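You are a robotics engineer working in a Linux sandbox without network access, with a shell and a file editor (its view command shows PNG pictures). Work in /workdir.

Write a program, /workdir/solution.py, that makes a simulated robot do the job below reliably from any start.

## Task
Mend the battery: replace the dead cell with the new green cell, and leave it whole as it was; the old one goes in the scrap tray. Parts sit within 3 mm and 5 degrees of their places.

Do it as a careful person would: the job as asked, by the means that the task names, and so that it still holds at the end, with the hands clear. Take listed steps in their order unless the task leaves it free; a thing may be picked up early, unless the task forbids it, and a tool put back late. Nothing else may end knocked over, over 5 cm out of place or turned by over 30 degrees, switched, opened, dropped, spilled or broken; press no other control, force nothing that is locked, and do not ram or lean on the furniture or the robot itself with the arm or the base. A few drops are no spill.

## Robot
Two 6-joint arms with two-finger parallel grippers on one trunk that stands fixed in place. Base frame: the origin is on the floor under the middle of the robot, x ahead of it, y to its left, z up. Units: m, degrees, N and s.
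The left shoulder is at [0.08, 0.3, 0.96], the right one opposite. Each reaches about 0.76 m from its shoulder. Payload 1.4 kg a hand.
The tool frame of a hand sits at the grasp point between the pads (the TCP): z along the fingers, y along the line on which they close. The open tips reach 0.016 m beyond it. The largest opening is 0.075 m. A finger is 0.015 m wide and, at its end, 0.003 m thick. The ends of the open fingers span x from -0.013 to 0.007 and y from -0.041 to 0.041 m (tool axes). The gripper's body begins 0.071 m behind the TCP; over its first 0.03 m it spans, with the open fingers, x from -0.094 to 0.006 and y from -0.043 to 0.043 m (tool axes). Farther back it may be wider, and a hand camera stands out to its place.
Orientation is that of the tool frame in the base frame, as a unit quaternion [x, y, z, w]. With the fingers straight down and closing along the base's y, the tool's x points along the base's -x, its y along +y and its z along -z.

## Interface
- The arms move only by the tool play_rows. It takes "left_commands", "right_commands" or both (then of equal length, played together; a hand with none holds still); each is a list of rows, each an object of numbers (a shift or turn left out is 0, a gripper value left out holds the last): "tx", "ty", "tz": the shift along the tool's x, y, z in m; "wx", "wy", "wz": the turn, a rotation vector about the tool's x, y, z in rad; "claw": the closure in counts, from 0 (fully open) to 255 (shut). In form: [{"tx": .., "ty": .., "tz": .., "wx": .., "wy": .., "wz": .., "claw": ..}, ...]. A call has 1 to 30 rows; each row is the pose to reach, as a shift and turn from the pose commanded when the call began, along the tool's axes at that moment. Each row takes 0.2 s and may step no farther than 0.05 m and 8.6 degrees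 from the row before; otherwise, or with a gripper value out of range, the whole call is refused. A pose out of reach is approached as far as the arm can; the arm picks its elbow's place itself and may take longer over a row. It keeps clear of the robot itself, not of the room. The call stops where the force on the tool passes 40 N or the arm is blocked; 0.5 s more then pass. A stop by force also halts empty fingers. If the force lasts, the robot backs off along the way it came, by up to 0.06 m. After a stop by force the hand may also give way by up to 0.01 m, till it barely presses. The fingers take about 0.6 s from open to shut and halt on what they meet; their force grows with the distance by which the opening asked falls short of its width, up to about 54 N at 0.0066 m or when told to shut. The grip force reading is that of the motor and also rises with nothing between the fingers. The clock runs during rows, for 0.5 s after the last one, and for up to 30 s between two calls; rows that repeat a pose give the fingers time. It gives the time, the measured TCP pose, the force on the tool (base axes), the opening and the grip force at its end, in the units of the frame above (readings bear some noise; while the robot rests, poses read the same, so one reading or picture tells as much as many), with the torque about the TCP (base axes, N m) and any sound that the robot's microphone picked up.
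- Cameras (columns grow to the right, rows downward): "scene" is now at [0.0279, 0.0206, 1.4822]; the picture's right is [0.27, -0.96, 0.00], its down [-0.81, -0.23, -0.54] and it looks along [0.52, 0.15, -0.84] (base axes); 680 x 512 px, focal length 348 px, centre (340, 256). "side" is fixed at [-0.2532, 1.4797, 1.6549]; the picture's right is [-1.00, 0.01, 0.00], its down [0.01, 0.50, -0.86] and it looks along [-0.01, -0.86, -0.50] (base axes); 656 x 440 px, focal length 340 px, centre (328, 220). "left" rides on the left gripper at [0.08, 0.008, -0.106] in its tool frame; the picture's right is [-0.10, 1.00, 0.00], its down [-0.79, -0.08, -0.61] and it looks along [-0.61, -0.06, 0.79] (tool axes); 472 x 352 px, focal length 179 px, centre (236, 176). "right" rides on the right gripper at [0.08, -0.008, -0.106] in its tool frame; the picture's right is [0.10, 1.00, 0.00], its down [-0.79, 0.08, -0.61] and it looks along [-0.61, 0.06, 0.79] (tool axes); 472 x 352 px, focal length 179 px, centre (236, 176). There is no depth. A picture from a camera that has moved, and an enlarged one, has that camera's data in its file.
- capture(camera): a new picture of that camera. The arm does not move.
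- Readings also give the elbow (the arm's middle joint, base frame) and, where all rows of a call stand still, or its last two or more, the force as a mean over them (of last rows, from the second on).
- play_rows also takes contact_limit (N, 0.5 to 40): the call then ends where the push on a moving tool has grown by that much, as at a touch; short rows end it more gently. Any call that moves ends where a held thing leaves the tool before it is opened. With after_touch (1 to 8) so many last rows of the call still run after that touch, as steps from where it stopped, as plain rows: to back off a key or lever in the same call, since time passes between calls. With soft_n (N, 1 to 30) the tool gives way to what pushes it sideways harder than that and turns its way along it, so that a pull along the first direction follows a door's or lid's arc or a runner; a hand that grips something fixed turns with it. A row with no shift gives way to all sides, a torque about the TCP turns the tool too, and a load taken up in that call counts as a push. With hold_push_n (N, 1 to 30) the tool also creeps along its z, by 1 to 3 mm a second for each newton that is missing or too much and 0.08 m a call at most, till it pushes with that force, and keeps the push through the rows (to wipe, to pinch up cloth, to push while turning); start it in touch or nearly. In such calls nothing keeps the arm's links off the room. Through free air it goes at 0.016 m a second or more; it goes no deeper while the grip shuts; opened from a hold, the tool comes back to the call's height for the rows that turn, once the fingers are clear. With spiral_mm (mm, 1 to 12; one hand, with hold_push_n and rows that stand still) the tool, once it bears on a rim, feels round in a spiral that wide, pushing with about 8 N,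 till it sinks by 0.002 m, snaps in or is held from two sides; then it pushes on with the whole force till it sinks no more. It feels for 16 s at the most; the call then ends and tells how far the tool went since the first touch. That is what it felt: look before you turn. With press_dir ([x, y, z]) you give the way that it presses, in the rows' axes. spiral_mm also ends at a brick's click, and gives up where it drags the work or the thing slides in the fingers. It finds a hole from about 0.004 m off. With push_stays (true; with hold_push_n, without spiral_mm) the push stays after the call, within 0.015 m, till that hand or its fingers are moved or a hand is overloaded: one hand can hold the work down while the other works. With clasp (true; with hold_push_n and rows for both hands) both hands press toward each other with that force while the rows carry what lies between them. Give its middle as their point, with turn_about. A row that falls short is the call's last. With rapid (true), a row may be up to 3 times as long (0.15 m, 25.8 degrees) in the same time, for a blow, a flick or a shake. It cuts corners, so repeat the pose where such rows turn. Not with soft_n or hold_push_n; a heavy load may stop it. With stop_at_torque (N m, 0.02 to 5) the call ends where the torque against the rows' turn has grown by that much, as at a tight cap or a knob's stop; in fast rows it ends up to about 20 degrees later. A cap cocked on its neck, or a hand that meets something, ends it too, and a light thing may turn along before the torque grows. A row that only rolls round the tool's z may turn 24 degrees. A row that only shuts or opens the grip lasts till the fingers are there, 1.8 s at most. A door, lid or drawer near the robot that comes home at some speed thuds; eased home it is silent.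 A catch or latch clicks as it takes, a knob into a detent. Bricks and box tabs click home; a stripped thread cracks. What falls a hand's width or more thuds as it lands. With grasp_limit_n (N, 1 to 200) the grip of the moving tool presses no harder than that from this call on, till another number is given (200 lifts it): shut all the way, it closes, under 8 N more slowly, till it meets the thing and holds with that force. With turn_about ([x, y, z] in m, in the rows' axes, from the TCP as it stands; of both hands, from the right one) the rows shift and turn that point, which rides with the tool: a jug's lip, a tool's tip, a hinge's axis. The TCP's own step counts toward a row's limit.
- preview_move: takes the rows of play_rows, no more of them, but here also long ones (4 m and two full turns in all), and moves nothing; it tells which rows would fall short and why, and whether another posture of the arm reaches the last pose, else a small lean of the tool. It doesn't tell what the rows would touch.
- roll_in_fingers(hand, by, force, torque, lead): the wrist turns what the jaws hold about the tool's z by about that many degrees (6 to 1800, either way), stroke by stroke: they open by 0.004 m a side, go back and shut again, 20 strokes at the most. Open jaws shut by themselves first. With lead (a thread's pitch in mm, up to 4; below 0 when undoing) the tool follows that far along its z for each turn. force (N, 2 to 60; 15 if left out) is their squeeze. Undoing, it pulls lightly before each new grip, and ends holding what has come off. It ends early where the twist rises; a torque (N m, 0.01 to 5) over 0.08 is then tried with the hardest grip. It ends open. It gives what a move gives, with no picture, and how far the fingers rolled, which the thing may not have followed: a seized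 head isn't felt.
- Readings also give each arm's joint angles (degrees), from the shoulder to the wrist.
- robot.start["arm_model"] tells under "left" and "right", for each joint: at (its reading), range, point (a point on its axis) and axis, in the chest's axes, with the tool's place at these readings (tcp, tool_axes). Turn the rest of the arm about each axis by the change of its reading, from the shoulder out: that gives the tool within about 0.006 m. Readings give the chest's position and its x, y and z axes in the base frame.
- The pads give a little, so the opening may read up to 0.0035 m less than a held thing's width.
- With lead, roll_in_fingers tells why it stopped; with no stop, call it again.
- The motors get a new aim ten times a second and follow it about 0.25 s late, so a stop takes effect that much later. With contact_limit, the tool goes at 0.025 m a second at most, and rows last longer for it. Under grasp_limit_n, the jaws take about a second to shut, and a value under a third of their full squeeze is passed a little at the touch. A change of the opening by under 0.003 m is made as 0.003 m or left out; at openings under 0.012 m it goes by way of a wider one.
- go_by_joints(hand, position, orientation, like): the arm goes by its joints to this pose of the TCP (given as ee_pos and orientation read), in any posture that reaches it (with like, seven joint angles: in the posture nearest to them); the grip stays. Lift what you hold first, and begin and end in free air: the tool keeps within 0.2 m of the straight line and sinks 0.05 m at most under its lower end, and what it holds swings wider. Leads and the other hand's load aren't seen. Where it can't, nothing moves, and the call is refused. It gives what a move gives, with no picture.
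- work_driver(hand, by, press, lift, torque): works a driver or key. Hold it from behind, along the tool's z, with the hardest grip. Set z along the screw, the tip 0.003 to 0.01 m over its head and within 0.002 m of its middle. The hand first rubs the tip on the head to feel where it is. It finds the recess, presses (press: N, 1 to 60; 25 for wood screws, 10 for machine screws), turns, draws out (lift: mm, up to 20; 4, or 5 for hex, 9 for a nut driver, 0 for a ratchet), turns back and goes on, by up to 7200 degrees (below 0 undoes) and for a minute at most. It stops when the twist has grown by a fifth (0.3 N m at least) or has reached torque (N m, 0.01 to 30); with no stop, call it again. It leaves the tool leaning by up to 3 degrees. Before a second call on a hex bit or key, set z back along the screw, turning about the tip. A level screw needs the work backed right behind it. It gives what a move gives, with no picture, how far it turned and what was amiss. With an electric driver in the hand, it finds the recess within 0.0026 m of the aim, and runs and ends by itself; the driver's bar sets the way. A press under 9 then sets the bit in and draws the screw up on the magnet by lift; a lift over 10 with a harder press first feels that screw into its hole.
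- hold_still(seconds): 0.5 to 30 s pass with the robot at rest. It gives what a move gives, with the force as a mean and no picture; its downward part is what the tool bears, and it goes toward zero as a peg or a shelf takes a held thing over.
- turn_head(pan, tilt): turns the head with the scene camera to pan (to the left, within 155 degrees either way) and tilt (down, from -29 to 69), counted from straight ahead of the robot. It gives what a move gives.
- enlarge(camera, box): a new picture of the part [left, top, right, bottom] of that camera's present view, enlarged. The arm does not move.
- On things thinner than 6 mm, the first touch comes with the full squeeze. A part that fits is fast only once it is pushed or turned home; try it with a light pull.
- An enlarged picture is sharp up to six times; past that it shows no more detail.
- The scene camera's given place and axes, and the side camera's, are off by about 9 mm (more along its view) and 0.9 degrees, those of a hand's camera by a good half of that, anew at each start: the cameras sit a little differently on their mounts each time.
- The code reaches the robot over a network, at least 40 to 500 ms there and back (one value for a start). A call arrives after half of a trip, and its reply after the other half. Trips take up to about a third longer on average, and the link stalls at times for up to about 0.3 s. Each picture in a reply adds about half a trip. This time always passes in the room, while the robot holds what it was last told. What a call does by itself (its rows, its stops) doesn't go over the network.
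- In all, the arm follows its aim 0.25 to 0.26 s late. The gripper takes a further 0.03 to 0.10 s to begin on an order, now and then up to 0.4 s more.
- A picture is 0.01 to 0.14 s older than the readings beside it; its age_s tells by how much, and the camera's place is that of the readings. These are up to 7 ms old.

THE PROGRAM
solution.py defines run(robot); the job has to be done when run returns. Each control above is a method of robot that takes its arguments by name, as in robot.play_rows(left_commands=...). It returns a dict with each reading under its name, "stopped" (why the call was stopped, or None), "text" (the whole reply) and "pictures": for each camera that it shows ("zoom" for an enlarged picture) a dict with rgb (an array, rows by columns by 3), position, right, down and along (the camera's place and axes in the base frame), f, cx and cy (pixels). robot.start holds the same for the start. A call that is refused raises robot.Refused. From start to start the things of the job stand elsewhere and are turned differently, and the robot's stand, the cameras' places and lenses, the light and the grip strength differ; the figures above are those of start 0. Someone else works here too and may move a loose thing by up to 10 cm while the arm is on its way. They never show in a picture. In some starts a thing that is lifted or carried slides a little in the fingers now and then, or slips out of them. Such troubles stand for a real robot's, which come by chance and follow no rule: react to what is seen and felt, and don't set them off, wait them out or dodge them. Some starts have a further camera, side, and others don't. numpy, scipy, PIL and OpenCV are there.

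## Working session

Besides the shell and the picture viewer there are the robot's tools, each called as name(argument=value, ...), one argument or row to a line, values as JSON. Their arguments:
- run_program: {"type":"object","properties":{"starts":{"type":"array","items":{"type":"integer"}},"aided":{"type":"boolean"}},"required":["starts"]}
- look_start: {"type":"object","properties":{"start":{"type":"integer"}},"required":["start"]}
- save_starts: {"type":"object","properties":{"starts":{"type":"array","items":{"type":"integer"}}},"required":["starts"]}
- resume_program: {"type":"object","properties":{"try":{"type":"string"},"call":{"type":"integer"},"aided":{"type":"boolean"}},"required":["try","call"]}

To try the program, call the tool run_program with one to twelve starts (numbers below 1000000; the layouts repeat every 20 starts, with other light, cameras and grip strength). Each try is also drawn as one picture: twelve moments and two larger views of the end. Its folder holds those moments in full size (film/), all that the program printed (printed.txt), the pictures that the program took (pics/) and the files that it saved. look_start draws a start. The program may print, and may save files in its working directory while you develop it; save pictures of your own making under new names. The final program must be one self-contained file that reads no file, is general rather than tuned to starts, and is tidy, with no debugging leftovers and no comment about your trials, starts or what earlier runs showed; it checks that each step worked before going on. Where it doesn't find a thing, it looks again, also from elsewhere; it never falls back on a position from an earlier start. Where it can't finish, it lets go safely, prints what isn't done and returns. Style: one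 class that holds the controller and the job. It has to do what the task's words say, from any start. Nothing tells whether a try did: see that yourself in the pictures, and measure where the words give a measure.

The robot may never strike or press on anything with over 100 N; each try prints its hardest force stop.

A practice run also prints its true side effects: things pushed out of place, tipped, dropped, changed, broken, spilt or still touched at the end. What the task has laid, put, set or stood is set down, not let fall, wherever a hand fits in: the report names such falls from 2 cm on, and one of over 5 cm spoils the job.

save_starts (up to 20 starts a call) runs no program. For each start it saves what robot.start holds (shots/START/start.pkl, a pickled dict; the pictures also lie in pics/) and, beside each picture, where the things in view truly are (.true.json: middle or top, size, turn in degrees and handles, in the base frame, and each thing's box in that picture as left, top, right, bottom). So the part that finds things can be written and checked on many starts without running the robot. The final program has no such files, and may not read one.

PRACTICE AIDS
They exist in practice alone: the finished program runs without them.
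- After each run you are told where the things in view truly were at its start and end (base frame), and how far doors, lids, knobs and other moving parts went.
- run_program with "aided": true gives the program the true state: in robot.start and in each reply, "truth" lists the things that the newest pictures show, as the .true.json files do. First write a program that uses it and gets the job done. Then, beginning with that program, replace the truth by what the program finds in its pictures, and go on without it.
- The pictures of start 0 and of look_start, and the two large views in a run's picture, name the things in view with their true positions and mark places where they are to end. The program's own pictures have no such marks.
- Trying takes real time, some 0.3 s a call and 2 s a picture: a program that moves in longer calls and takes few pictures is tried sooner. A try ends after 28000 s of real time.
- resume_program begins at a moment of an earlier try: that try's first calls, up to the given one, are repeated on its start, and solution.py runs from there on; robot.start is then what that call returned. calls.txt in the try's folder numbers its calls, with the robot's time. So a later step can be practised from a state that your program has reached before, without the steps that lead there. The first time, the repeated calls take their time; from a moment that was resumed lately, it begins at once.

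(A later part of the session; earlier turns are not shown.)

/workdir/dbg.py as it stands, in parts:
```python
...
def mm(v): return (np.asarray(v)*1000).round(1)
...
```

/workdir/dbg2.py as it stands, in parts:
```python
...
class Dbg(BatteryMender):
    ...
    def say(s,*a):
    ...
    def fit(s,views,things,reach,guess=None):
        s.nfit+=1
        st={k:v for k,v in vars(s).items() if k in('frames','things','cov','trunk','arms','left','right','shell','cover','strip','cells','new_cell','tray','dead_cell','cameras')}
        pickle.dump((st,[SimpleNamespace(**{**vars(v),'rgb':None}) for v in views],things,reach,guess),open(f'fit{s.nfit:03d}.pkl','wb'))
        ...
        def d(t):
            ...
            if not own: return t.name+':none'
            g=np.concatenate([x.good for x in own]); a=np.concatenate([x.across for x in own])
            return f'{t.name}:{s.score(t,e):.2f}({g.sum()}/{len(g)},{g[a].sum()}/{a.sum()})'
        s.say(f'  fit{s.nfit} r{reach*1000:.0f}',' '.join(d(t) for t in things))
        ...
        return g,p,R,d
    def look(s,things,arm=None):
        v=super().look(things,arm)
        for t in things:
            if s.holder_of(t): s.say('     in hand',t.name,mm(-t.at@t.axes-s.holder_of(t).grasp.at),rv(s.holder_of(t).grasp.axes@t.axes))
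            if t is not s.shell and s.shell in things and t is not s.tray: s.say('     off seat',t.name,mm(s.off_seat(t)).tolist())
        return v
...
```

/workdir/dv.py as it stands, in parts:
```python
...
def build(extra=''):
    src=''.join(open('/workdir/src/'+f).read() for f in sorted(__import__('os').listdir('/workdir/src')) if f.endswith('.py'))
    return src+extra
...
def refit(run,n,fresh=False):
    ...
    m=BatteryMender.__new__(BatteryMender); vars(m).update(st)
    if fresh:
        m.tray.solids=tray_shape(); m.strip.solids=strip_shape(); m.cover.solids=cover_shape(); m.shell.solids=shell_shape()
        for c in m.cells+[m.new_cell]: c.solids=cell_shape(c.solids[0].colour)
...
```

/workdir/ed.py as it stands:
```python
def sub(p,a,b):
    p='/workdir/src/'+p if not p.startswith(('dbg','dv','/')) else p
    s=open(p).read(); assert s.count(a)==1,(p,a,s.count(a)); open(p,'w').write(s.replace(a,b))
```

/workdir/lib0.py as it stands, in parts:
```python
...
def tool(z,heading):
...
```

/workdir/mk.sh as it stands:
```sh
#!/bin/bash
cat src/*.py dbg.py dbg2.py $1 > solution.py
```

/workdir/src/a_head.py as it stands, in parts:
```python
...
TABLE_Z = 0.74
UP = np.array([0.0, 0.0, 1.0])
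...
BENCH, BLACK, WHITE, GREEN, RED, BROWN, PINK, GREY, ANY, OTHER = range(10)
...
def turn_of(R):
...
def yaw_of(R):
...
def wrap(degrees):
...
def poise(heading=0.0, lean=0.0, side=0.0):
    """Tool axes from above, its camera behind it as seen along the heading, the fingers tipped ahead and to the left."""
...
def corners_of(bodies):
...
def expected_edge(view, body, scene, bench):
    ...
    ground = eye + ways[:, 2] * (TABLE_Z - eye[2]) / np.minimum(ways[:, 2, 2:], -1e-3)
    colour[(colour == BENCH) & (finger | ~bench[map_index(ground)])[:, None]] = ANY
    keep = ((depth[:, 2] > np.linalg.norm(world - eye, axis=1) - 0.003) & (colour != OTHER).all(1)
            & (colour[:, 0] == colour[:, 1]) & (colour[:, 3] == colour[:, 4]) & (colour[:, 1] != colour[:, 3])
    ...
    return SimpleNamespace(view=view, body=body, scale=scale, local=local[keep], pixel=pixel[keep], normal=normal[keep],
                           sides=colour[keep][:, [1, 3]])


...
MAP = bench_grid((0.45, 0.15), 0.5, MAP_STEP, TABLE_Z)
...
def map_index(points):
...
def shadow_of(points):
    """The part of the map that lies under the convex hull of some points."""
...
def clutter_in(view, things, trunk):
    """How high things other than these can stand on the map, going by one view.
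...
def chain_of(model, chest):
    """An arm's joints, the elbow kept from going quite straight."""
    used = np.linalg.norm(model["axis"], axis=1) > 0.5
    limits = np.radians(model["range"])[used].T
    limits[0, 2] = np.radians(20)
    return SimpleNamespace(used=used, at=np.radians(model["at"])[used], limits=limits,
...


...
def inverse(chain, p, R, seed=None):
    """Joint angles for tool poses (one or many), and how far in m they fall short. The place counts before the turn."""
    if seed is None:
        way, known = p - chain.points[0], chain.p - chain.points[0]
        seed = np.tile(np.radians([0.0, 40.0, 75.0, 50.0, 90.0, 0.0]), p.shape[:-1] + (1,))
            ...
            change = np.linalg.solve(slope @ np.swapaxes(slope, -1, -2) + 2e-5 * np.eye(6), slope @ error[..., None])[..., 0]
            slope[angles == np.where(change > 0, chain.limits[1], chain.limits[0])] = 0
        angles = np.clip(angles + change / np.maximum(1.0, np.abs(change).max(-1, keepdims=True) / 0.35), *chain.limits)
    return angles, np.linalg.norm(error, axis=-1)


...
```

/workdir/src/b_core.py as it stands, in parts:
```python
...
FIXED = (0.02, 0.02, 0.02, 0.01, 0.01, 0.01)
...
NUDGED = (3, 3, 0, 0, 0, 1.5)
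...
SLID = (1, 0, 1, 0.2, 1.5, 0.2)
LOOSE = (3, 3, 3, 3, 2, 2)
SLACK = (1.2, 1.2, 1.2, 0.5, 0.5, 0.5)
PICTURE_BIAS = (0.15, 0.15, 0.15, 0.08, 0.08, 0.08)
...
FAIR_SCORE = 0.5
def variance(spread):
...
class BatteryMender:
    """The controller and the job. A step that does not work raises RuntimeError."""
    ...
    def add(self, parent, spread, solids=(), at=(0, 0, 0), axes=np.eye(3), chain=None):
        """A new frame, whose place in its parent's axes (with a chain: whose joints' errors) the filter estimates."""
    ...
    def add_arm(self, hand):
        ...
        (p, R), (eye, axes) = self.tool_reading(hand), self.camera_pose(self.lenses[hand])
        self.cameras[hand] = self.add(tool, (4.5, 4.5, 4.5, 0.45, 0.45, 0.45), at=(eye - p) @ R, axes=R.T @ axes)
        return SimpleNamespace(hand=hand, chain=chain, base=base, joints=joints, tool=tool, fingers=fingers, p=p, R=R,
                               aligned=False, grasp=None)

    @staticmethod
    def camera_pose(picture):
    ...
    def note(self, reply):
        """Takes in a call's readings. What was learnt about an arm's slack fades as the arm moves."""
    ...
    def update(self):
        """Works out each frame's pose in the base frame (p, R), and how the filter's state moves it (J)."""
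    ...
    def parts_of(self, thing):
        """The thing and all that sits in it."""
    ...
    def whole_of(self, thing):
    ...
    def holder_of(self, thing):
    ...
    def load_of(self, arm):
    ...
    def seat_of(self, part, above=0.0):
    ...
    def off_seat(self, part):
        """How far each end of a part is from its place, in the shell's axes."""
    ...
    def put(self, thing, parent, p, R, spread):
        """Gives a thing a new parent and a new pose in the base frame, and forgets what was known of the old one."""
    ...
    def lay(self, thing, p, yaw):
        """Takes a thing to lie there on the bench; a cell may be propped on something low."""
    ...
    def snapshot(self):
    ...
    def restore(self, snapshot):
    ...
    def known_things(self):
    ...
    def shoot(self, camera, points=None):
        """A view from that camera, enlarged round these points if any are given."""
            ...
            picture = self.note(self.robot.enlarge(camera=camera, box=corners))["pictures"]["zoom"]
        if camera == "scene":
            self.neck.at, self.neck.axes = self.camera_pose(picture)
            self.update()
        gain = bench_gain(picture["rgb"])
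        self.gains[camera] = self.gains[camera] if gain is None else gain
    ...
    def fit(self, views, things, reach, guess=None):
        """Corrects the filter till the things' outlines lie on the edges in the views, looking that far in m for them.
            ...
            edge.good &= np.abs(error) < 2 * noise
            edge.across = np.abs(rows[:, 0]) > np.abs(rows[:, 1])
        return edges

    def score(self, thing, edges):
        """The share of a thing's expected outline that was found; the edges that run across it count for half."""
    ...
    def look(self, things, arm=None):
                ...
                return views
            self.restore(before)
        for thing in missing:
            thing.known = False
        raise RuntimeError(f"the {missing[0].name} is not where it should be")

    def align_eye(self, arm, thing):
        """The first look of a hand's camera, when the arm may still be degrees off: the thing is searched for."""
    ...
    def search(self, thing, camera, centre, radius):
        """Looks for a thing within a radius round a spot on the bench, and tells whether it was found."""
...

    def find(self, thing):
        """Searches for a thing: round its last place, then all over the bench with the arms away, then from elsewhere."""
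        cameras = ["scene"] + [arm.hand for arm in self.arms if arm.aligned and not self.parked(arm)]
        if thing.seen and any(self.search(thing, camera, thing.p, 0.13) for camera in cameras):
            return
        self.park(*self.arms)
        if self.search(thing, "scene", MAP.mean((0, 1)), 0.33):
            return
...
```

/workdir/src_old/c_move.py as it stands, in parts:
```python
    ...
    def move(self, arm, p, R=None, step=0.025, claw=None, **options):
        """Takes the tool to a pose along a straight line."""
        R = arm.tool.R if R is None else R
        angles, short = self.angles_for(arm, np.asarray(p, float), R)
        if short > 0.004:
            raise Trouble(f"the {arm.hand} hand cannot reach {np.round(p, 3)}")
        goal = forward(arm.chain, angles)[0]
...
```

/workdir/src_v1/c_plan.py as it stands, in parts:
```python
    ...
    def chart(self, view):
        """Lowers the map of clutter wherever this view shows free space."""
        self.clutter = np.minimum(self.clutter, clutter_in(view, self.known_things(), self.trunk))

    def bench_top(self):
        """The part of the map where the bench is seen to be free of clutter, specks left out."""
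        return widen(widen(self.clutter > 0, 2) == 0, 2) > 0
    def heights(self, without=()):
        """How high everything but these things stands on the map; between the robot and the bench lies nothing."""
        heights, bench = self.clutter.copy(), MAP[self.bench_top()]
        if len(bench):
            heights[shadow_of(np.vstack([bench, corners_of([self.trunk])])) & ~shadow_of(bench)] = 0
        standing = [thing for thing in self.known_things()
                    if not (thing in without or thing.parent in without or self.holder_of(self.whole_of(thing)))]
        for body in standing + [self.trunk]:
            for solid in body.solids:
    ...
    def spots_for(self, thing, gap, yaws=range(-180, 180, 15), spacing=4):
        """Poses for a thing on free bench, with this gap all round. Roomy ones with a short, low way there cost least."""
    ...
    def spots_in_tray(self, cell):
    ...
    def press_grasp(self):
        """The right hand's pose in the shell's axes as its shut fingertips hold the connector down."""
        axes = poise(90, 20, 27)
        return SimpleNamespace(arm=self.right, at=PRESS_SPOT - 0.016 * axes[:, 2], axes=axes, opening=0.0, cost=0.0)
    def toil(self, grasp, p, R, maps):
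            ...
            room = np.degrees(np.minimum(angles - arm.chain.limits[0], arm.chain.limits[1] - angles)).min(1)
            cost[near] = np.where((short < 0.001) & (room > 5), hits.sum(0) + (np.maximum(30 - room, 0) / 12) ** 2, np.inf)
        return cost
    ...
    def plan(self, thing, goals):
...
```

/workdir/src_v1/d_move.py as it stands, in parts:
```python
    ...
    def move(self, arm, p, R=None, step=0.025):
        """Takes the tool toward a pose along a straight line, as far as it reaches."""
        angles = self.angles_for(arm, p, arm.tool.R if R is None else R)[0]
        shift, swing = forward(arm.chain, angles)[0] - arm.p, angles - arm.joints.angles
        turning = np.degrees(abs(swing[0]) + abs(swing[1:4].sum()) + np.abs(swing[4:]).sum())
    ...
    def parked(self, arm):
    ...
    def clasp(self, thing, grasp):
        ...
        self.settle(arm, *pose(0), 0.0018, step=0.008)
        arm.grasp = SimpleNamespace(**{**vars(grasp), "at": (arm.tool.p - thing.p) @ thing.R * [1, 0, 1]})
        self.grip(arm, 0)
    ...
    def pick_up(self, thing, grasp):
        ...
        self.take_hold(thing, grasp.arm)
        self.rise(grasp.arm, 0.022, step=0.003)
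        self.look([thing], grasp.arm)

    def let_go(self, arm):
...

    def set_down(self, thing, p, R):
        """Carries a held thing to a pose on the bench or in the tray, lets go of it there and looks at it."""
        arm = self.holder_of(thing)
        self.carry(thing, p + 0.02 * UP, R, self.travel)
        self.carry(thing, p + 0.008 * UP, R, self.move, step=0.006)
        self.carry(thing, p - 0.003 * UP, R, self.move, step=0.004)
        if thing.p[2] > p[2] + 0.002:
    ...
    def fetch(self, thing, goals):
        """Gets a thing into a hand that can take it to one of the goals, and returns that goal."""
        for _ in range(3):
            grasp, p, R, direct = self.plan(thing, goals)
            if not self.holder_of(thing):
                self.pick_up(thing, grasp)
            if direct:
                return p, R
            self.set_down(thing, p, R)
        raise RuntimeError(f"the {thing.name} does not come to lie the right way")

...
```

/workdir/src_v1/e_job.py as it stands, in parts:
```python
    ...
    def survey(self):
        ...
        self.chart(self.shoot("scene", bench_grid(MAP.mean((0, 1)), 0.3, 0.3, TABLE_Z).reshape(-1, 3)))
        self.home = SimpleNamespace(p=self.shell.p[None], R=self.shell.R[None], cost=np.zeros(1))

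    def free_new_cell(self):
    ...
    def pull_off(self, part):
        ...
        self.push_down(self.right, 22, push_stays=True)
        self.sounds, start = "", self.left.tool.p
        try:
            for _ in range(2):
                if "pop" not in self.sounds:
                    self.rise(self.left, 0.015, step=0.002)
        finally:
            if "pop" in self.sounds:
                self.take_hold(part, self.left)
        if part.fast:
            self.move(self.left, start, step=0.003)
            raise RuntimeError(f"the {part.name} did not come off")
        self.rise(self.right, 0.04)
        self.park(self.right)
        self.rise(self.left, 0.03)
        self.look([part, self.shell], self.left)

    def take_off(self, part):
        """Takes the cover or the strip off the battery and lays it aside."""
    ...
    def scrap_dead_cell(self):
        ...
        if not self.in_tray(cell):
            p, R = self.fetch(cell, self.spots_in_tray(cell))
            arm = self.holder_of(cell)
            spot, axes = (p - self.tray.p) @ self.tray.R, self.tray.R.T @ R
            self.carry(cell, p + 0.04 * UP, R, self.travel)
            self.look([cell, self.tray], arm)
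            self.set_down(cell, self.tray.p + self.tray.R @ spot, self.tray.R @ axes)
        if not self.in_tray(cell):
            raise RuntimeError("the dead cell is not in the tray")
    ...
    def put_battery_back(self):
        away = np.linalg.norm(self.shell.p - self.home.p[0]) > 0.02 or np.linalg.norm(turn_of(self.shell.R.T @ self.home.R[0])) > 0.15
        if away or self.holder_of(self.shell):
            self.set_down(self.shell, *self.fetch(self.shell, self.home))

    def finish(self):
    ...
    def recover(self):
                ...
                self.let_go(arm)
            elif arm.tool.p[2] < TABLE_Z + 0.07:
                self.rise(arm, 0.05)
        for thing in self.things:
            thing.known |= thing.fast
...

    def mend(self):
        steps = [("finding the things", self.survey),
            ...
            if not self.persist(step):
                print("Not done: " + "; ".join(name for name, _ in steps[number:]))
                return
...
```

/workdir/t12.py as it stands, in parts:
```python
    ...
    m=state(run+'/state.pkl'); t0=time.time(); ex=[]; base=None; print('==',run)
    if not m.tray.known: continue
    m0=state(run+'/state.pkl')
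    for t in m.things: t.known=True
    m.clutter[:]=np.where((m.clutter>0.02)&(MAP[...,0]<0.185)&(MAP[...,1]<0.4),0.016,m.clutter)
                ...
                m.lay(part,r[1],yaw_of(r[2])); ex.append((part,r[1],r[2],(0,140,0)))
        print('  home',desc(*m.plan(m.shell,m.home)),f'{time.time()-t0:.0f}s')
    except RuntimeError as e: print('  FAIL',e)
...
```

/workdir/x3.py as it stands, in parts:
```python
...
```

```bash
cd /workdir && python3 - <<'E'
from ed import sub
A='a_head.py'
sub(A,'''    """An arm's joints, the elbow kept from going quite straight."""''','''    """An arm's joints; the elbow is kept bent, since a stretched arm is hard to control."""''')
sub(A,"limits[0, 2] = np.radians(20)","limits[0, 2] = np.radians(28)")
sub(A,'''    if seed is None:
        way, known''','''    low, high = chain.limits if seed is None else (seed - 1, seed + 1)
    if seed is None:
        way, known''')
sub(A,"np.where(change > 0, chain.limits[1], chain.limits[0])] = 0","np.where(change > 0, high, low)] = 0")
sub(A,"/ 0.35), *chain.limits)","/ 0.35), low, high)")
B='b_core.py'
sub(B,'''        self.cameras[hand] = self.add(tool, (4.5, 4.5, 4.5, 0.45, 0.45, 0.45), at=(eye - p) @ R, axes=R.T @ axes)
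        return SimpleNamespace(hand=hand, chain=chain, base=base, joints=joints, tool=tool, fingers=fingers, p=p, R=R,
                               aligned=False, grasp=None)
''','''        mount = (eye - p) @ R, R.T @ axes
        self.cameras[hand] = self.add(tool, (4.5, 4.5, 4.5, 0.45, 0.45, 0.45), (), *mount)
        return SimpleNamespace(hand=hand, chain=chain, base=base, joints=joints, tool=tool, fingers=fingers, p=p, R=R,
                               mount=mount, aligned=False, grasp=None)
''')
sub(B,'''        if camera == "scene":
            self.neck.at, self.neck.axes = self.camera_pose(picture)
            self.update()
''','''        eye, axes = self.camera_pose(picture)
        if camera == "scene":
            self.neck.at, self.neck.axes = eye, axes
            self.update()
        else:
            at, mounted = getattr(self, camera).mount
            R = axes @ mounted.T
            self.note({camera + "_ee_pos": eye - R @ at, camera + "_orientation": Rot.from_matrix(R).as_quat()})
''')
sub(B,'''            edge.across = np.abs(rows[:, 0]) > np.abs(rows[:, 1])
''','''            edge.across = np.abs(rows[:, 0]) > np.abs(rows[:, 1])
            edge.telling = edge.good | (edge.sides != ANY).all(1)
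''')
s=open('/workdir/src/b_core.py').read()
a=s.index("    def score(self"); b=s.index("    def align_eye(")
s=s[:a]+'''    def score(self, thing, edges, trust=0):
        """The share of a thing's expected outline that was found; the edges that run across it count for half.

        So many points are taken on trust, which lets a thing pass that is hidden.
        """
        counts = np.zeros((2, 2))
        for edge in edges:
            if edge.body in self.parts_of(thing):
                np.add.at(counts, (edge.across.astype(int), edge.good.astype(int)), edge.telling)
        return np.sqrt(np.prod((counts[:, 1] + [0, 1] + trust) / (counts.sum(1) + [1, 2] + trust)))

    def views_of(self, things, arm=None):
        return [self.shoot("scene", corners_of(things))] + ([self.shoot(arm.hand)] if arm else [])

    def missing_in(self, views, things):
        """Fits the things in the views, and returns those that do not show where they should."""
        before = self.snapshot()
        for reach, doubt in ((0.004, 1), (0.012, 9)):
            for thing in things:
                spread = SLID if self.holder_of(thing) else FIXED if thing.parent else NUDGED
                self.cov[thing.slot, thing.slot] += doubt * np.diag(variance(spread))
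            edges = self.fit(views, things, reach)
            missing = [thing for thing in things if self.score(thing, edges, trust=3) < FAIR_SCORE]
            if not missing:
                return []
            self.restore(before)
        rest = [thing for thing in things if thing not in missing]
        return missing + (self.missing_in(views, rest) if rest else [])

    @staticmethod
    def report(missing):
        for thing in missing:
            thing.known = False
        if missing:
            raise RuntimeError(f"the {missing[0].name} is not where it should be")

    def look(self, things, arm=None):
        """Fits the things in new pictures from the head and that arm's hand, and checks that they are there."""
        views = self.views_of(things, arm)
        self.report(self.missing_in(views, things))
        return views

    def look_round(self, arm=None):
        """Checks that nobody has moved what lies on the bench, and fits what the hand holds as well as it shows."""
        things = [thing for thing in self.known_things() if thing.parent is not self.shell]
        self.report([thing for thing in self.missing_in(self.views_of(things, arm), things) if not self.holder_of(thing)])

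'''+s[b:]
s=s.replace('''            self.restore(before)
            thing.known = False
            raise RuntimeError(f"the {arm.hand} hand's camera does not see the {thing.name}")
''','''            self.restore(before)
            self.report([thing])
''')
s=s.replace('''    def find(self, thing):
        """Searches for a thing: round its last place, then all over the bench with the arms away, then from elsewhere."""
        cameras = ["scene"] + [arm.hand for arm in self.arms if arm.aligned and not self.parked(arm)]
        if thing.seen and any(self.search(thing, camera, thing.p, 0.13) for camera in cameras):
            return
        self.park(*self.arms)
''','''    def search_shell(self, part, arm):
        """Looks for a part that may have fallen on the shell: in its seat, or below where it was last."""
        if part in (self.shell, self.tray) or np.linalg.norm((part.p - self.shell.p)[:2]) > 0.13:
            return False
        views, before, found = self.views_of([self.shell, part], arm), self.snapshot(), []
        p, R = self.seat_of(part)
        for pose in [(p, R)] + [(np.r_[part.p[:2], p[2] + above], part.R) for above in (0.002, 0.016)]:
            self.put(part, self.shell, *pose, FALLEN)
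            part.known = True
            found.append((self.score(part, self.fit(views, [self.shell], 0.012)), self.snapshot()))
            self.restore(before)
        score, state = max(found, key=lambda entry: entry[0])
        if score > FAIR_SCORE + 0.1:
            self.restore(state)
        return part.known

    def find(self, thing):
        """Searches for a thing: round its last place, then all over the bench with the arms away, then from elsewhere."""
        near = [arm for arm in self.arms if arm.aligned and not self.parked(arm)]
        if thing.seen and (self.search_shell(thing, near[0] if near else None) or any(
                self.search(thing, camera, thing.p, 0.13) for camera in ["scene"] + [arm.hand for arm in near])):
            return
        self.park(*self.arms)
''')
s=s.replace("SLACK = (1.2","FALLEN = (8, 8, 5, 8, 5, 8)\nSLACK = (1.2")
open('/workdir/src/b_core.py','w').write(s)
C='c_plan.py'
sub(C,'''clutter_in(view, self.known_things(), self.trunk))
''','''clutter_in(view, self.known_things(), self.trunk))
        if self.bench_top().any():
            self.bench = shadow_of(MAP[self.bench_top()])
''')
sub(C,'''        heights, bench = self.clutter.copy(), MAP[self.bench_top()]
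        if len(bench):
            heights[shadow_of(np.vstack([bench, corners_of([self.trunk])])) & ~shadow_of(bench)] = 0
        standing = [thing for thing in self.known_things()
                    if not (thing in without or thing.parent in without or self.holder_of(self.whole_of(thing)))]
''','''        heights = self.clutter.copy()
        heights[shadow_of(np.vstack([MAP[self.bench], corners_of([self.trunk])])) & ~self.bench] = 0
        standing = [thing for thing in self.things if self.whole_of(thing).seen
                    and not (thing in without or thing.parent in without or self.holder_of(self.whole_of(thing)))]
''')
sub(C,"axes = poise(90, 20, 27)","axes = poise(90, 20, 22)")
sub(C,"(room > 5), hits.sum(0) + (np.maximum(30 - room, 0) / 12) ** 2","(room > 4), hits.sum(0) + (np.maximum(25 - room, 0) / 11) ** 2")
D='d_move.py'
sub(D,'''        """Takes the tool toward a pose along a straight line, as far as it reaches."""
        angles = self.angles_for(arm, p, arm.tool.R if R is None else R)[0]
''','''        """Takes the tool to a pose along a straight line."""
        angles, short = self.angles_for(arm, p, arm.tool.R if R is None else R)
        if short > 0.015:
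            raise RuntimeError(f"the {arm.hand} arm does not reach that far")
''')
sub(D,'''        self.rise(grasp.arm, 0.022, step=0.003)
        self.look([thing], grasp.arm)
''','''        self.rise(grasp.arm, 0.022, step=0.003)
        self.look_round(grasp.arm)
''')
sub(D,'''        self.carry(thing, p + 0.02 * UP, R, self.travel)
        self.carry(thing, p + 0.008 * UP, R, self.move, step=0.006)
''','''        self.carry(thing, p + above * UP, R, self.travel)
        self.look_round(arm)
        if container:
            p, R = container.p + container.R @ at, container.R @ axes
        self.carry(thing, p + 0.008 * UP, R, self.move, step=0.006)
''')
sub(D,'''    def set_down(self, thing, p, R):
        """Carries a held thing to a pose on the bench or in the tray, lets go of it there and looks at it."""
        arm = self.holder_of(thing)
''','''    def set_down(self, thing, p, R, container=None):
        """Carries a held thing to a pose on the bench or in a container, lets go of it there and looks at it."""
        arm, above = self.holder_of(thing), 0.04 if container else 0.02
        if container:
            at, axes = (p - container.p) @ container.R, container.R.T @ R
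''')
sub(D,'''        for _ in range(3):
            grasp, p, R, direct = self.plan(thing, goals)
            if not self.holder_of(thing):
                self.pick_up(thing, grasp)
            if direct:
                return p, R
            self.set_down(thing, p, R)
''','''        for _ in range(8):
            grasp, p, R, direct = self.plan(thing, goals)
            if not self.holder_of(thing):
                self.pick_up(thing, grasp)
            elif direct:
                return p, R
            else:
                self.set_down(thing, p, R)
''')
sub(D,'''        arm.grasp = SimpleNamespace(**{**vars(grasp), "at"''','''        if whole is self.shell and not self.home:
            self.home = whole.p, yaw_of(whole.R)
        arm.grasp = SimpleNamespace(**{**vars(grasp), "at"''')
J='e_job.py'
sub(J,'''        self.home = SimpleNamespace(p=self.shell.p[None], R=self.shell.R[None], cost=np.zeros(1))
''','')
sub(J,'''            p, R = self.fetch(cell, self.spots_in_tray(cell))
            arm = self.holder_of(cell)
            spot, axes = (p - self.tray.p) @ self.tray.R, self.tray.R.T @ R
            self.carry(cell, p + 0.04 * UP, R, self.travel)
            self.look([cell, self.tray], arm)
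            self.set_down(cell, self.tray.p + self.tray.R @ spot, self.tray.R @ axes)
''','''            self.set_down(cell, *self.fetch(cell, self.spots_in_tray(cell)), self.tray)
''')
sub(J,'''        away = np.linalg.norm(self.shell.p - self.home.p[0]) > 0.02 or np.linalg.norm(turn_of(self.shell.R.T @ self.home.R[0])) > 0.15
        if away or self.holder_of(self.shell):
            self.set_down(self.shell, *self.fetch(self.shell, self.home))
''','''        """Takes the battery to the free spot that is nearest to where it lay, unless it lies there still."""
        (p, yaw), shell = self.home, self.shell
        if self.holder_of(shell) or np.linalg.norm(shell.p - p) > 0.03 or abs(wrap(yaw_of(shell.R) - yaw)) > 12:
            spots = self.spots_for(shell, 0.003, yaw + np.array([-8, 0, 8]), 2)
            spots.cost = np.linalg.norm(spots.p - p, axis=1) / 0.004 + np.abs(wrap(yaw_of(spots.R) - yaw)) / 4
            near = np.argsort(spots.cost)[:60]
            self.set_down(shell, *self.fetch(shell, SimpleNamespace(p=spots.p[near], R=spots.R[near], cost=spots.cost[near])))
''')
sub(J,'''        self.sounds, start = "", self.left.tool.p
        try:
            for _ in range(2):
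                if "pop" not in self.sounds:
                    self.rise(self.left, 0.015, step=0.002)
        finally:
            if "pop" in self.sounds:
                self.take_hold(part, self.left)
        if part.fast:
            self.move(self.left, start, step=0.003)
            raise RuntimeError(f"the {part.name} did not come off")
        self.rise(self.right, 0.04)
        self.park(self.right)
        self.rise(self.left, 0.03)
        self.look([part, self.shell], self.left)
''','''        self.sounds, start = "", self.left.tool.p
        try:
            for _ in range(2):
                if "pop" not in self.sounds:
                    self.rise(self.left, 0.015, step=0.002)
        finally:
            if "pop" in self.sounds:
                self.take_hold(part, self.left)
        if part.fast:
            self.move(self.left, start, step=0.003)
            raise RuntimeError(f"the {part.name} did not come off")
        self.rise(self.right, 0.04)
        self.park(self.right)
        self.rise(self.left, 0.03)
        self.cov[self.shell.slot, self.shell.slot] += np.diag(variance(NUDGED))
        self.look_round(self.left)
''')
sub(J,'''            elif arm.tool.p[2] < TABLE_Z + 0.07:
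                self.rise(arm, 0.05)
''','''            if arm.tool.p[2] < TABLE_Z + 0.06:
                self.rise(arm, 0.04)
''')
sub(J,'''    def mend(self):''','''    def stand_down(self):
        """Puts down what the hands hold, on a free spot or else right below, and takes them clear."""
        def unload(arm):
            if self.load_of(arm):
                self.set_aside(self.load_of(arm))

        def release(arm):
            load = self.load_of(arm)
            if load:
                for _ in range(3):
                    self.push_down(arm, 6)
                self.lay(load, load.p, yaw_of(load.R))
            if arm.grasp:
                self.let_go(arm)

        for step, arm in product((unload, release, self.park), self.arms[::-1]):
            try:
                step(arm)
            except (RuntimeError, self.robot.Refused) as trouble:
                print(f"Trouble: {trouble}")

    def mend(self):''')
sub(J,'''                print("Not done: "''','''                self.stand_down()
                print("Not done: "''')
E
cat > x0.py <<'E'


def run(robot):
    BatteryMender(robot).mend()
E
python3 - <<'E'
import os,sys; os.chdir('/workdir'); sys.path.insert(0,'.')
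s=open('dbg2.py').read()
s=s.replace("'dead_cell','cameras')}","'dead_cell','cameras','bench','clutter','home','reading')}\n        st['reading']={k:v for k,v in s.reading.items() if k not in('pictures','truth')}")
s=s.replace("""            g=np.concatenate([x.good for x in own]); a=np.concatenate([x.across for x in own])
            return f'{t.name}:{s.score(t,e):.2f}({g.sum()}/{len(g)},{g[a].sum()}/{a.sum()})'""","""            g=np.concatenate([x.good[x.telling] for x in own]); a=np.concatenate([x.across[x.telling] for x in own])
            return f'{t.name}:{s.score(t,e,3):.2f}({g.sum()}/{len(g)},{g[a].sum()}/{a.sum()})'""")
s=s.replace("""    def look(s,things,arm=None):
        v=super().look(things,arm)
""","""    def missing_in(s,views,things):
        v=super().missing_in(views,things)
        if v: s.say('   MISSING',[t.name for t in v])
""").replace("if t is not s.shell and s.shell in things and t is not s.tray:","if t is not s.shell and s.shell in things and t is not s.tray and np.abs(s.off_seat(t)).max()<0.06:")
open('dbg2.py','w').write(s)
s=open('dv.py').read()
s=s.replace("    if fresh:\n","    if 'bench' not in st:\n        m.clutter=state(run+'/state.pkl').clutter; m.bench=shadow_of(MAP[m.bench_top()])\n    if fresh:\n")
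open('dv.py','w').write(s)
E
cat > t13.py <<'E'
from dv import *
for run in sys.argv[1:]:
    old={l.split()[2]:' '.join(l.split()[3:]) for l in open(run+'/log.txt') if ' fit' in l}
    for f in sorted(glob.glob(run+'/fit*.pkl')):
        n=int(f[-7:-4]); m,views,things,reach,guess=refit(run,n,True)
        if not any('cell' in t.name or 'tray' in t.name for t in things): continue
        p0=[t.p.copy() for t in things]; t0=time.time(); e=m.fit(views,things,reach,guess)
        print(n,old[f'fit{n}'],'=>',[(round(float(m.score(t,e,3)),2),round(float(m.score(t,e)),2),mm((t.p-p)@t.R).tolist()) for t,p in zip(things,p0)],f'{time.time()-t0:.1f}s')
E
python3 t13.py runs/019_start7 runs/019_start16
```

```text
5 r12 scrap tray:0.79(92/116,48/48) => [(0.8, 0.79, [-1.2, 0.5, -0.0])] 0.1s
6 r12 scrap tray:0.33(37/114,16/48) => [(0.36, 0.33, [11.4, 4.5, 0.0])] 0.1s
7 r12 scrap tray:0.26(32/114,9/48) => [(0.3, 0.26, [7.3, -5.7, 0.0])] 0.1s
8 r12 scrap tray:0.34(39/117,19/48) => [(0.37, 0.34, [10.4, -0.4, 0.0])] 0.1s
9 r12 new cell:0.87(90/100,35/43) => [(0.97, 0.97, [-1.1, 1.6, -1.6])] 0.0s
34 r4 dead cell:0.49(44/88,18/37) => [(0.63, 0.62, [-0.1, -0.2, -0.8])] 0.1s
35 r12 dead cell:0.51(46/88,18/37) => [(0.62, 0.61, [-0.2, -0.3, -0.5])] 0.1s
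36 r4 dead cell:0.17(2/18,0/2) scrap tray:0.52(64/124,35/51) => [(0.91, 0.87, [0.3, 1.9, 0.7]), (0.58, 0.56, [0.2, 0.7, -0.0])] 0.1s
37 r12 dead cell:0.25(3/17,1/2) scrap tray:0.71(89/125,46/54) => [(0.91, 0.87, [-2.8, 2.9, -2.9]), (0.82, 0.81, [0.4, 0.3, 0.0])] 0.1s
38 r4 dead cell:0.75(89/110,25/39) => [(0.95, 0.95, [-0.6, -1.5, 1.3])] 0.1s
39 r4 dead cell:0.77(95/117,31/45) => [(0.96, 0.96, [-0.1, -0.1, -0.0])] 0.1s
40 r4 dead cell:0.44(42/67,4/17) => [(0.85, 0.84, [0.1, 0.7, -0.3])] 0.1s
41 r12 dead cell:0.61(48/74,12/22) => [(0.85, 0.85, [0.1, 0.7, -0.4])] 0.1s
42 r4 dead cell:0.50(16/31,6/12) => [(0.81, 0.78, [-0.0, 0.1, -0.5])] 0.1s
43 r4 dead cell:0.12(1/18,0/2) scrap tray:0.66(83/126,38/54) => [(0.91, 0.87, [-1.2, 2.9, -1.5]), (0.79, 0.78, [0.6, 0.4, 0.0])] 0.2s
44 r12 dead cell:0.12(1/17,0/2) scrap tray:0.70(87/123,46/53) => [(0.91, 0.87, [-1.2, 2.9, -1.9]), (0.8, 0.79, [0.6, 0.4, 0.0])] 0.2s
45 r4 dead cell:0.54(72/106,12/34) => [(0.65, 0.63, [0.6, 0.2, -0.5])] 0.1s
46 r4 dead cell:0.48(67/109,11/38) => [(0.75, 0.74, [-0.1, -0.1, 0.3])] 0.1s
47 r12 dead cell:0.74(91/115,25/38) => [(0.96, 0.96, [-5.5, 0.5, 0.7])] 0.1s
48 r4 dead cell:0.23(37/59,0/13) => [(0.89, 0.88, [-0.8, -0.4, 0.0])] 0.2s
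49 r12 dead cell:0.65(44/57,7/14) => [(0.93, 0.92, [-0.7, -0.4, -0.2])] 0.1s
50 r4 dead cell:0.21(6/22,0/6) => [(0.71, 0.64, [0.6, 0.0, -0.5])] 0.1s
51 r12 dead cell:0.23(7/22,0/6) => [(0.69, 0.62, [0.6, 0.0, -0.6])] 0.1s
52 r4 dead cell:0.51(64/100,9/27) => [(0.91, 0.9, [-0.0, 0.5, 0.6])] 0.1s
53 r4 dead cell:0.56(80/117,13/34) => [(0.69, 0.68, [-0.5, -0.0, -0.4])] 0.1s
54 r4 dead cell:0.72(60/74,12/20) => [(0.96, 0.96, [-0.3, 0.2, -0.4])] 0.1s
55 r4 dead cell:0.73(42/52,12/20) => [(0.97, 0.97, [0.7, 0.2, 0.6])] 0.1s
56 r4 dead cell:0.10(1/18,0/8) scrap tray:0.37(27/73,15/34) => [(0.62, 0.53, [-0.2, 0.0, -0.3]), (0.43, 0.38, [0.5, -0.1, -0.0])] 0.1s
57 r12 dead cell:0.10(1/18,0/8) scrap tray:0.36(27/73,15/35) => [(0.61, 0.52, [-1.1, 0.0, -0.1]), (0.43, 0.38, [0.5, -0.1, -0.0])] 0.1s
58 r12 scrap tray:0.00(14/82,14/44) => [(0.16, 0.0, [11.8, 2.0, -0.0])] 0.1s
59 r12 scrap tray:0.48(26/55,11/35) => [(0.58, 0.54, [-10.6, -12.3, 0.0])] 0.1s
60 r12 scrap tray:0.09(9/86,1/32) => [(0.16, 0.09, [-14.5, 0.9, -0.0])] 0.1s
61 r12 scrap tray:0.70(26/35,15/15) => [(0.74, 0.7, [17.0, 2.1, 0.0])] 0.1s
62 r4 dead cell:0.00(0/37,0/14) scrap tray:0.00(0/103,0/34) => [(0.45, 0.35, [-0.1, 0.0, -0.4]), (0.08, 0.0, [-0.0, -0.0, -0.0])] 0.2s
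63 r12 dead cell:0.00(0/37,0/14) scrap tray:0.00(0/103,0/31) => [(0.56, 0.5, [-5.9, 0.3, -0.9]), (0.07, 0.0, [0.0, -0.1, -0.0])] 0.1s
5 r12 scrap tray:0.80(88/105,54/54) => [(0.8, 0.79, [1.6, 0.9, -0.0])] 0.1s
6 r12 scrap tray:0.63(75/107,53/56) => [(0.33, 0.28, [2.2, -2.8, 0.0])] 0.1s
7 r12 scrap tray:0.46(48/103,18/38) => [(0.49, 0.46, [-8.0, -2.3, -0.0])] 0.1s
8 r12 scrap tray:0.12(10/87,5/35) => [(0.15, 0.09, [-0.5, 0.4, -0.0])] 0.1s
9 r12 new cell:0.86(74/81,23/29) => [(0.97, 0.97, [0.2, -0.8, -0.6])] 0.0s
10 r4 new cell:0.82(61/68,15/21) => [(0.98, 0.98, [-2.7, -2.0, -2.1])] 0.1s
11 r4 new cell:0.74(48/59,14/23) => [(0.98, 0.97, [-0.3, -0.8, 0.4])] 0.1s
12 r4 new cell:0.63(24/39,11/26) => [(0.84, 0.82, [1.1, -0.4, -0.3])] 0.1s
13 r4 new cell:0.87(76/82,23/29) => [(0.97, 0.97, [-1.1, -0.8, -0.6])] 0.1s
30 r4 dead cell:0.74(50/65,28/33) => [(0.79, 0.78, [-0.7, -0.5, -1.3])] 0.3s
31 r4 dead cell:0.57(19/33,9/12) scrap tray:0.78(111/138,66/69) => [(0.88, 0.87, [-2.8, -0.3, -3.2]), (0.78, 0.77, [0.7, 1.6, 0.0])] 0.2s
32 r4 dead cell:0.71(76/98,18/29) => [(0.94, 0.94, [-2.2, -0.4, 4.5])] 0.1s
33 r4 new cell:0.87(63/67,16/20) => [(0.98, 0.98, [-0.5, 0.1, 0.1])] 0.1s
34 r4 new cell:0.74(43/48,6/10) => [(0.93, 0.93, [-0.9, -0.1, -0.1])] 0.1s
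35 r4 new cell:0.81(25/28,8/11) => [(0.92, 0.9, [-0.5, -0.1, 0.5])] 0.2s
36 r4 new cell:0.83(39/45,29/34) battery:0.91(413/442,118/134) => [(0.9, 0.89, [-0.4, -0.2, 1.8]), (0.89, 0.89, [-0.8, 0.6, -0.0])] 0.2s
37 r4 new cell:0.76(48/61,22/31) battery:0.92(401/431,120/134) => [(0.72, 0.7, [0.8, -0.2, 0.1]), (0.91, 0.91, [-0.1, 0.0, -0.0])] 0.3s
38 r4 new cell:0.68(43/61,19/31) battery:0.92(403/426,119/134) => [(0.63, 0.61, [0.3, 0.1, -0.0]), (0.91, 0.91, [0.0, -0.0, 0.0])] 0.2s
39 r4 new cell:0.86(45/50,25/27) battery:0.91(389/417,109/123) => [(0.9, 0.89, [0.0, 0.2, 1.5]), (0.92, 0.92, [-0.0, -0.1, -0.0])] 0.3s
40 r4 new cell:0.85(87/100,40/49) battery:0.89(521/569,152/180) => [(0.85, 0.84, [0.1, 2.7, 0.5]), (0.9, 0.89, [0.4, 3.7, 0.0])] 0.3s
60 r4 scrap tray:0.77(85/105,54/54) dead cell:0.66(41/60,16/24) => [(0.75, 0.74, [0.1, -1.7, -0.0]), (0.86, 0.85, [0.1, 0.0, -0.0])] 0.1s
```

```bash
cd /workdir && python3 - <<'E'
from ed import sub
A='a_head.py'
sub(A,'''    colour[(colour == BENCH) & (finger | ~bench[map_index(ground)])[:, None]] = ANY
''','''    unknown = (colour == BENCH) & (finger | ~bench[map_index(ground)])[:, None]
    colour[unknown] = ANY
''')
sub(A,"sides=colour[keep][:, [1, 3]])","sides=colour[keep][:, [1, 3]], doubtful=unknown[keep].any(1))")
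B='b_core.py'
sub(B,"edge.telling = edge.good | (edge.sides != ANY).all(1)","edge.telling = edge.good | ~edge.doubtful")
sub(B,'''        before = self.snapshot()
        for reach, doubt in ((0.004, 1), (0.012, 9)):
''','''        before, fits = self.snapshot(), []
        for reach, doubt, favour in ((0.004, 1, 0.04), (0.012, 9, 0.0)):
''')
sub(B,'''            missing = [thing for thing in things if self.score(thing, edges, trust=3) < FAIR_SCORE]
            if not missing:
                return []
            self.restore(before)
        rest =''','''            fits.append((favour, np.array([self.score(thing, edges, trust=3) for thing in things]), self.snapshot()))
            self.restore(before)
        _, scores, state = max(fits, key=lambda fit: fit[0] + np.log(fit[1]).sum())
        missing = [thing for thing, score in zip(things, scores) if score < FAIR_SCORE]
        if not missing:
            self.restore(state)
            return []
        rest =''')
s=open('t12.py').read()
s=s.replace("    if not m.tray.known: continue\n","    if not m.tray.known: continue\n    m.home=(m.shell.p,yaw_of(m.shell.R))\n").replace("    try:\n","    m.bench=m0.bench=shadow_of(MAP[m.bench_top()])\n    for a in m.arms: a.chain.limits[0,2]=np.radians(28)\n    try:\n",1)
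s=s.replace("        print('  home',desc(*m.plan(m.shell,m.home)),f'{time.time()-t0:.0f}s')","        m.fetch=lambda t,g:print('  home',m.home[0][:2].round(3),round(m.home[1]),desc(*m.plan(t,g)),g.cost.min().round(1)) or (); m.set_down=lambda *a:0; m.put_battery_back(); print(f'{time.time()-t0:.0f}s')")
open('t12.py','w').write(s)
E
python3 t12.py runs/018_start{2,5,7,13,14,17,19} 2>&1 | cut -c1-150
```

```text
== runs/018_start2
 cell cost 0.6
 here inf best [3.6 3.9 3.5 4.6 4.6 4.5 5.4 6.2 8.3 8.8]
 battery l lean 20 -> [0.47 0.27] -86 tilt 0 True
  work cost [0.]
  cover l lean 30 -> [0.37 0.34] -90 tilt 0 True
  clamp strip l lean 18 -> [0.38 0.29] -90 tilt 0 True
  dead l lean 20 -> [0.41 0.04] 43 tilt 0 True
  in new cell l lean -10 flip -> [0.46 0.27] -86 tilt 0 True
  in clamp strip l lean 20 -> [0.46 0.27] -86 tilt 0 True
  in cover l lean 10 -> [0.47 0.27] -86 tilt 0 True
  home [0.471 0.211] -16 l lean 20 -> [0.47 0.21] -16 tilt 0 True 0.4
15s
== runs/018_start5
 cell cost 1.0
 here inf best [13.3 14.   4.7 15.4 16.4]
 battery l lean 20 -> [0.5  0.11] -71 tilt 0 True
  work cost [0.]
  cover l lean 30 -> [0.56 0.23] -45 tilt 0 True
  clamp strip l lean 18 -> [0.56 0.23] -45 tilt 0 True
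  dead l lean 28 -> [0.65 0.06] -15 tilt 12 True
  in new cell l lean 0 -> [0.5 0.1] -71 tilt 0 True
  in clamp strip l lean 20 -> [0.5 0.1] -71 tilt 0 True
  in cover l lean 20 -> [0.5  0.11] -71 tilt 0 True
  home [0.487 0.236] -51 l lean 20 -> [0.49 0.23] -51 tilt 0 True 0.6
6s
== runs/018_start7
 cell cost 1.0
 here inf best [4.4 4.3 4.3 5.9 4.8 4.7 5.3 5.8 7.8 9.8]
 battery l lean 20 -> [0.42 0.24] -95 tilt 0 True
  work cost [0.2]
  cover l lean 30 -> [0.56 0.16] -60 tilt 0 True
  clamp strip l lean 18 -> [0.35 0.35] -90 tilt 0 True
  dead l lean 35 -> [ 0.59 -0.1 ] -44 tilt 12 True
  in new cell l lean 20 -> [0.41 0.24] -95 tilt 0 True
  in clamp strip l lean -10 flip -> [0.41 0.24] -95 tilt 0 True
  in cover l lean 20 -> [0.42 0.24] -95 tilt 0 True
  home [0.52  0.194] -55 l lean 20 -> [0.52 0.19] -55 tilt 0 True 0.5
12s
== runs/018_start13
 cell cost 0.0
 here inf best [ 4.7  5.1  5.6  6.2  8.2  8.8  9.4 12.2]
 battery l lean 20 -> [0.42 0.31] -81 tilt 0 True
  work cost [0.1]
  cover l lean 30 -> [0.54 0.18] -75 tilt 0 True
  clamp strip l lean 18 -> [0.53 0.21] -75 tilt 0 True
  dead l lean 20 -> [0.44 0.04] 36 tilt -0 True
  in new cell l lean 20 -> [0.41 0.31] -81 tilt 0 True
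  in clamp strip l lean 20 -> [0.41 0.31] -81 tilt 0 True
  in cover l lean 20 -> [0.42 0.31] -81 tilt 0 True
  home [0.534 0.162] -31 l lean 20 -> [0.53 0.16] -31 tilt 0 True 0.1
14s
== runs/018_start14
 cell cost 2.8
  aside l lean 7 flip -> [0.35 0.18] -135 tilt 0 True
 here inf best [ 3.8  5.5  5.5  6.2  5.6  8.4  8.8  9.1 10.1]
 battery l lean 20 -> [0.42 0.32] -83 tilt 0 True
  work cost [0.8]
  cover l lean 30 -> [0.45 0.56] -60 tilt 0 True
  clamp strip l lean 18 -> [0.49 0.35] -75 tilt 0 True
  dead l lean 20 -> [0.54 0.15] 47 tilt 0 True
  in new cell l lean -20 flip -> [0.41 0.32] -83 tilt 0 True
  in clamp strip l lean 20 -> [0.41 0.32] -83 tilt 0 True
  in cover l lean -20 flip -> [0.42 0.32] -83 tilt 0 True
  home [0.381 0.32 ] -33 l lean 20 -> [0.38 0.32] -33 tilt 0 True 0.5
46s
== runs/018_start17
 cell cost 0.0
 here inf best [4.6 2.4 4.1 3.9 4.  7.4]
 battery l lean 20 -> [0.55 0.21] -96 tilt 0 True
  work cost [0.1]
  cover l lean 30 -> [0.46 0.27] -105 tilt 0 True
  clamp strip l lean 18 -> [0.46 0.24] -90 tilt 0 True
  dead l lean 35 -> [ 0.64 -0.  ] -15 tilt 12 True
  in new cell l lean -20 flip -> [0.55 0.21] -96 tilt 0 True
  in clamp strip l lean 20 -> [0.55 0.21] -96 tilt 0 True
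  in cover l lean -20 flip -> [0.55 0.21] -96 tilt 0 True
  home [0.568 0.273] -76 l lean 20 -> [0.57 0.27] -76 tilt 0 True 0.6
6s
== runs/018_start19
 cell cost 1.0
 here inf best [3.6 2.5 3.9 3.8 3.7 4.1 4.2 7.6 8.6]
 battery l lean 20 -> [0.48 0.21] -79 tilt 0 True
  work cost [0.]
  cover l lean 30 -> [0.56 0.26] -75 tilt 0 True
  clamp strip l lean 18 -> [0.56 0.24] -75 tilt 0 True
  dead l lean 35 -> [0.66 0.01] -30 tilt 12 True
  in new cell l lean 0 flip -> [0.47 0.21] -79 tilt 0 True
  in clamp strip l lean 20 -> [0.47 0.21] -79 tilt 0 True
  in cover l lean 10 -> [0.48 0.21] -79 tilt 0 True
  home [0.458 0.281] -39 l lean 20 -> [0.45 0.28] -39 tilt 0 True 1.0
8s
```

```bash
cd /workdir && python3 -c "
from dv import *
m=state('runs/018_start5/state.pkl'); print([(t.name,t.seen) for t in m.things])
m=state('runs/019_start7/state.pkl'); print([(t.name,t.seen) for t in m.things])"; sed -i 's/for t in m.things: t.known=True/for t in m.things: t.known=t.seen=True/' t12.py; python3 t12.py runs/018_start{2,5,17} 2>&1 | cut -c1-150; ./mk.sh x3.py
```

```text
[('battery', True), ('cover', False), ('clamp strip', False), ('cell', False), ('cell', False), ('cell', False), ('new cell', True), ('scrap tray', True)]
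[('battery', True), ('cover', True), ('clamp strip', True), ('cell', True), ('cell', True), ('cell', True), ('new cell', True), ('scrap tray', True)]
== runs/018_start2
 cell cost 0.6
 here inf best [3.6 3.9 3.5 4.6 4.6 4.5 5.4 6.2 8.3 8.8]
 battery l lean 20 -> [0.47 0.27] -86 tilt 0 True
  work cost [0.]
  cover l lean 30 -> [0.37 0.34] -90 tilt 0 True
  clamp strip l lean 18 -> [0.54 0.15] -90 tilt 0 True
  dead l lean 20 -> [0.41 0.04] 43 tilt 0 True
  in new cell l lean -10 flip -> [0.46 0.27] -86 tilt 0 True
  in clamp strip l lean 20 -> [0.46 0.27] -86 tilt 0 True
  in cover l lean 10 -> [0.47 0.27] -86 tilt 0 True
  home [0.471 0.211] -16 l lean 20 -> [0.47 0.21] -16 tilt 0 True 0.4
17s
== runs/018_start5
 cell cost 1.0
 here inf best [13.3 14.   4.7 15.4 16.4]
 battery l lean 20 -> [0.5  0.11] -71 tilt 0 True
  work cost [0.]
  cover l lean 30 -> [0.56 0.23] -45 tilt 0 True
  clamp strip l lean 18 -> [0.41 0.45] -60 tilt 0 True
  dead l lean 28 -> [0.65 0.06] -15 tilt 12 True
  in new cell l lean 0 -> [0.5 0.1] -71 tilt 0 True
  in clamp strip l lean 10 -> [0.5 0.1] -71 tilt 0 True
  in cover l lean 20 -> [0.5  0.11] -71 tilt 0 True
  home [0.487 0.236] -51 l lean 20 -> [0.49 0.23] -51 tilt 0 True 0.6
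8s
== runs/018_start17
 cell cost 0.0
 here inf best [4.6 2.4 4.1 3.9 4.  7.4]
 battery l lean 20 -> [0.55 0.21] -96 tilt 0 True
  work cost [0.1]
  cover l lean 30 -> [0.46 0.27] -105 tilt 0 True
  clamp strip l lean 18 -> [0.51 0.45] -45 tilt 0 True
  dead l lean 35 -> [ 0.64 -0.  ] -15 tilt 12 True
  in new cell l lean -20 flip -> [0.55 0.21] -96 tilt 0 True
  in clamp strip l lean 20 -> [0.55 0.21] -96 tilt 0 True
  in cover l lean -20 flip -> [0.55 0.21] -96 tilt 0 True
  home [0.568 0.273] -76 l lean 20 -> [0.57 0.27] -76 tilt 0 True 0.6
7s
```

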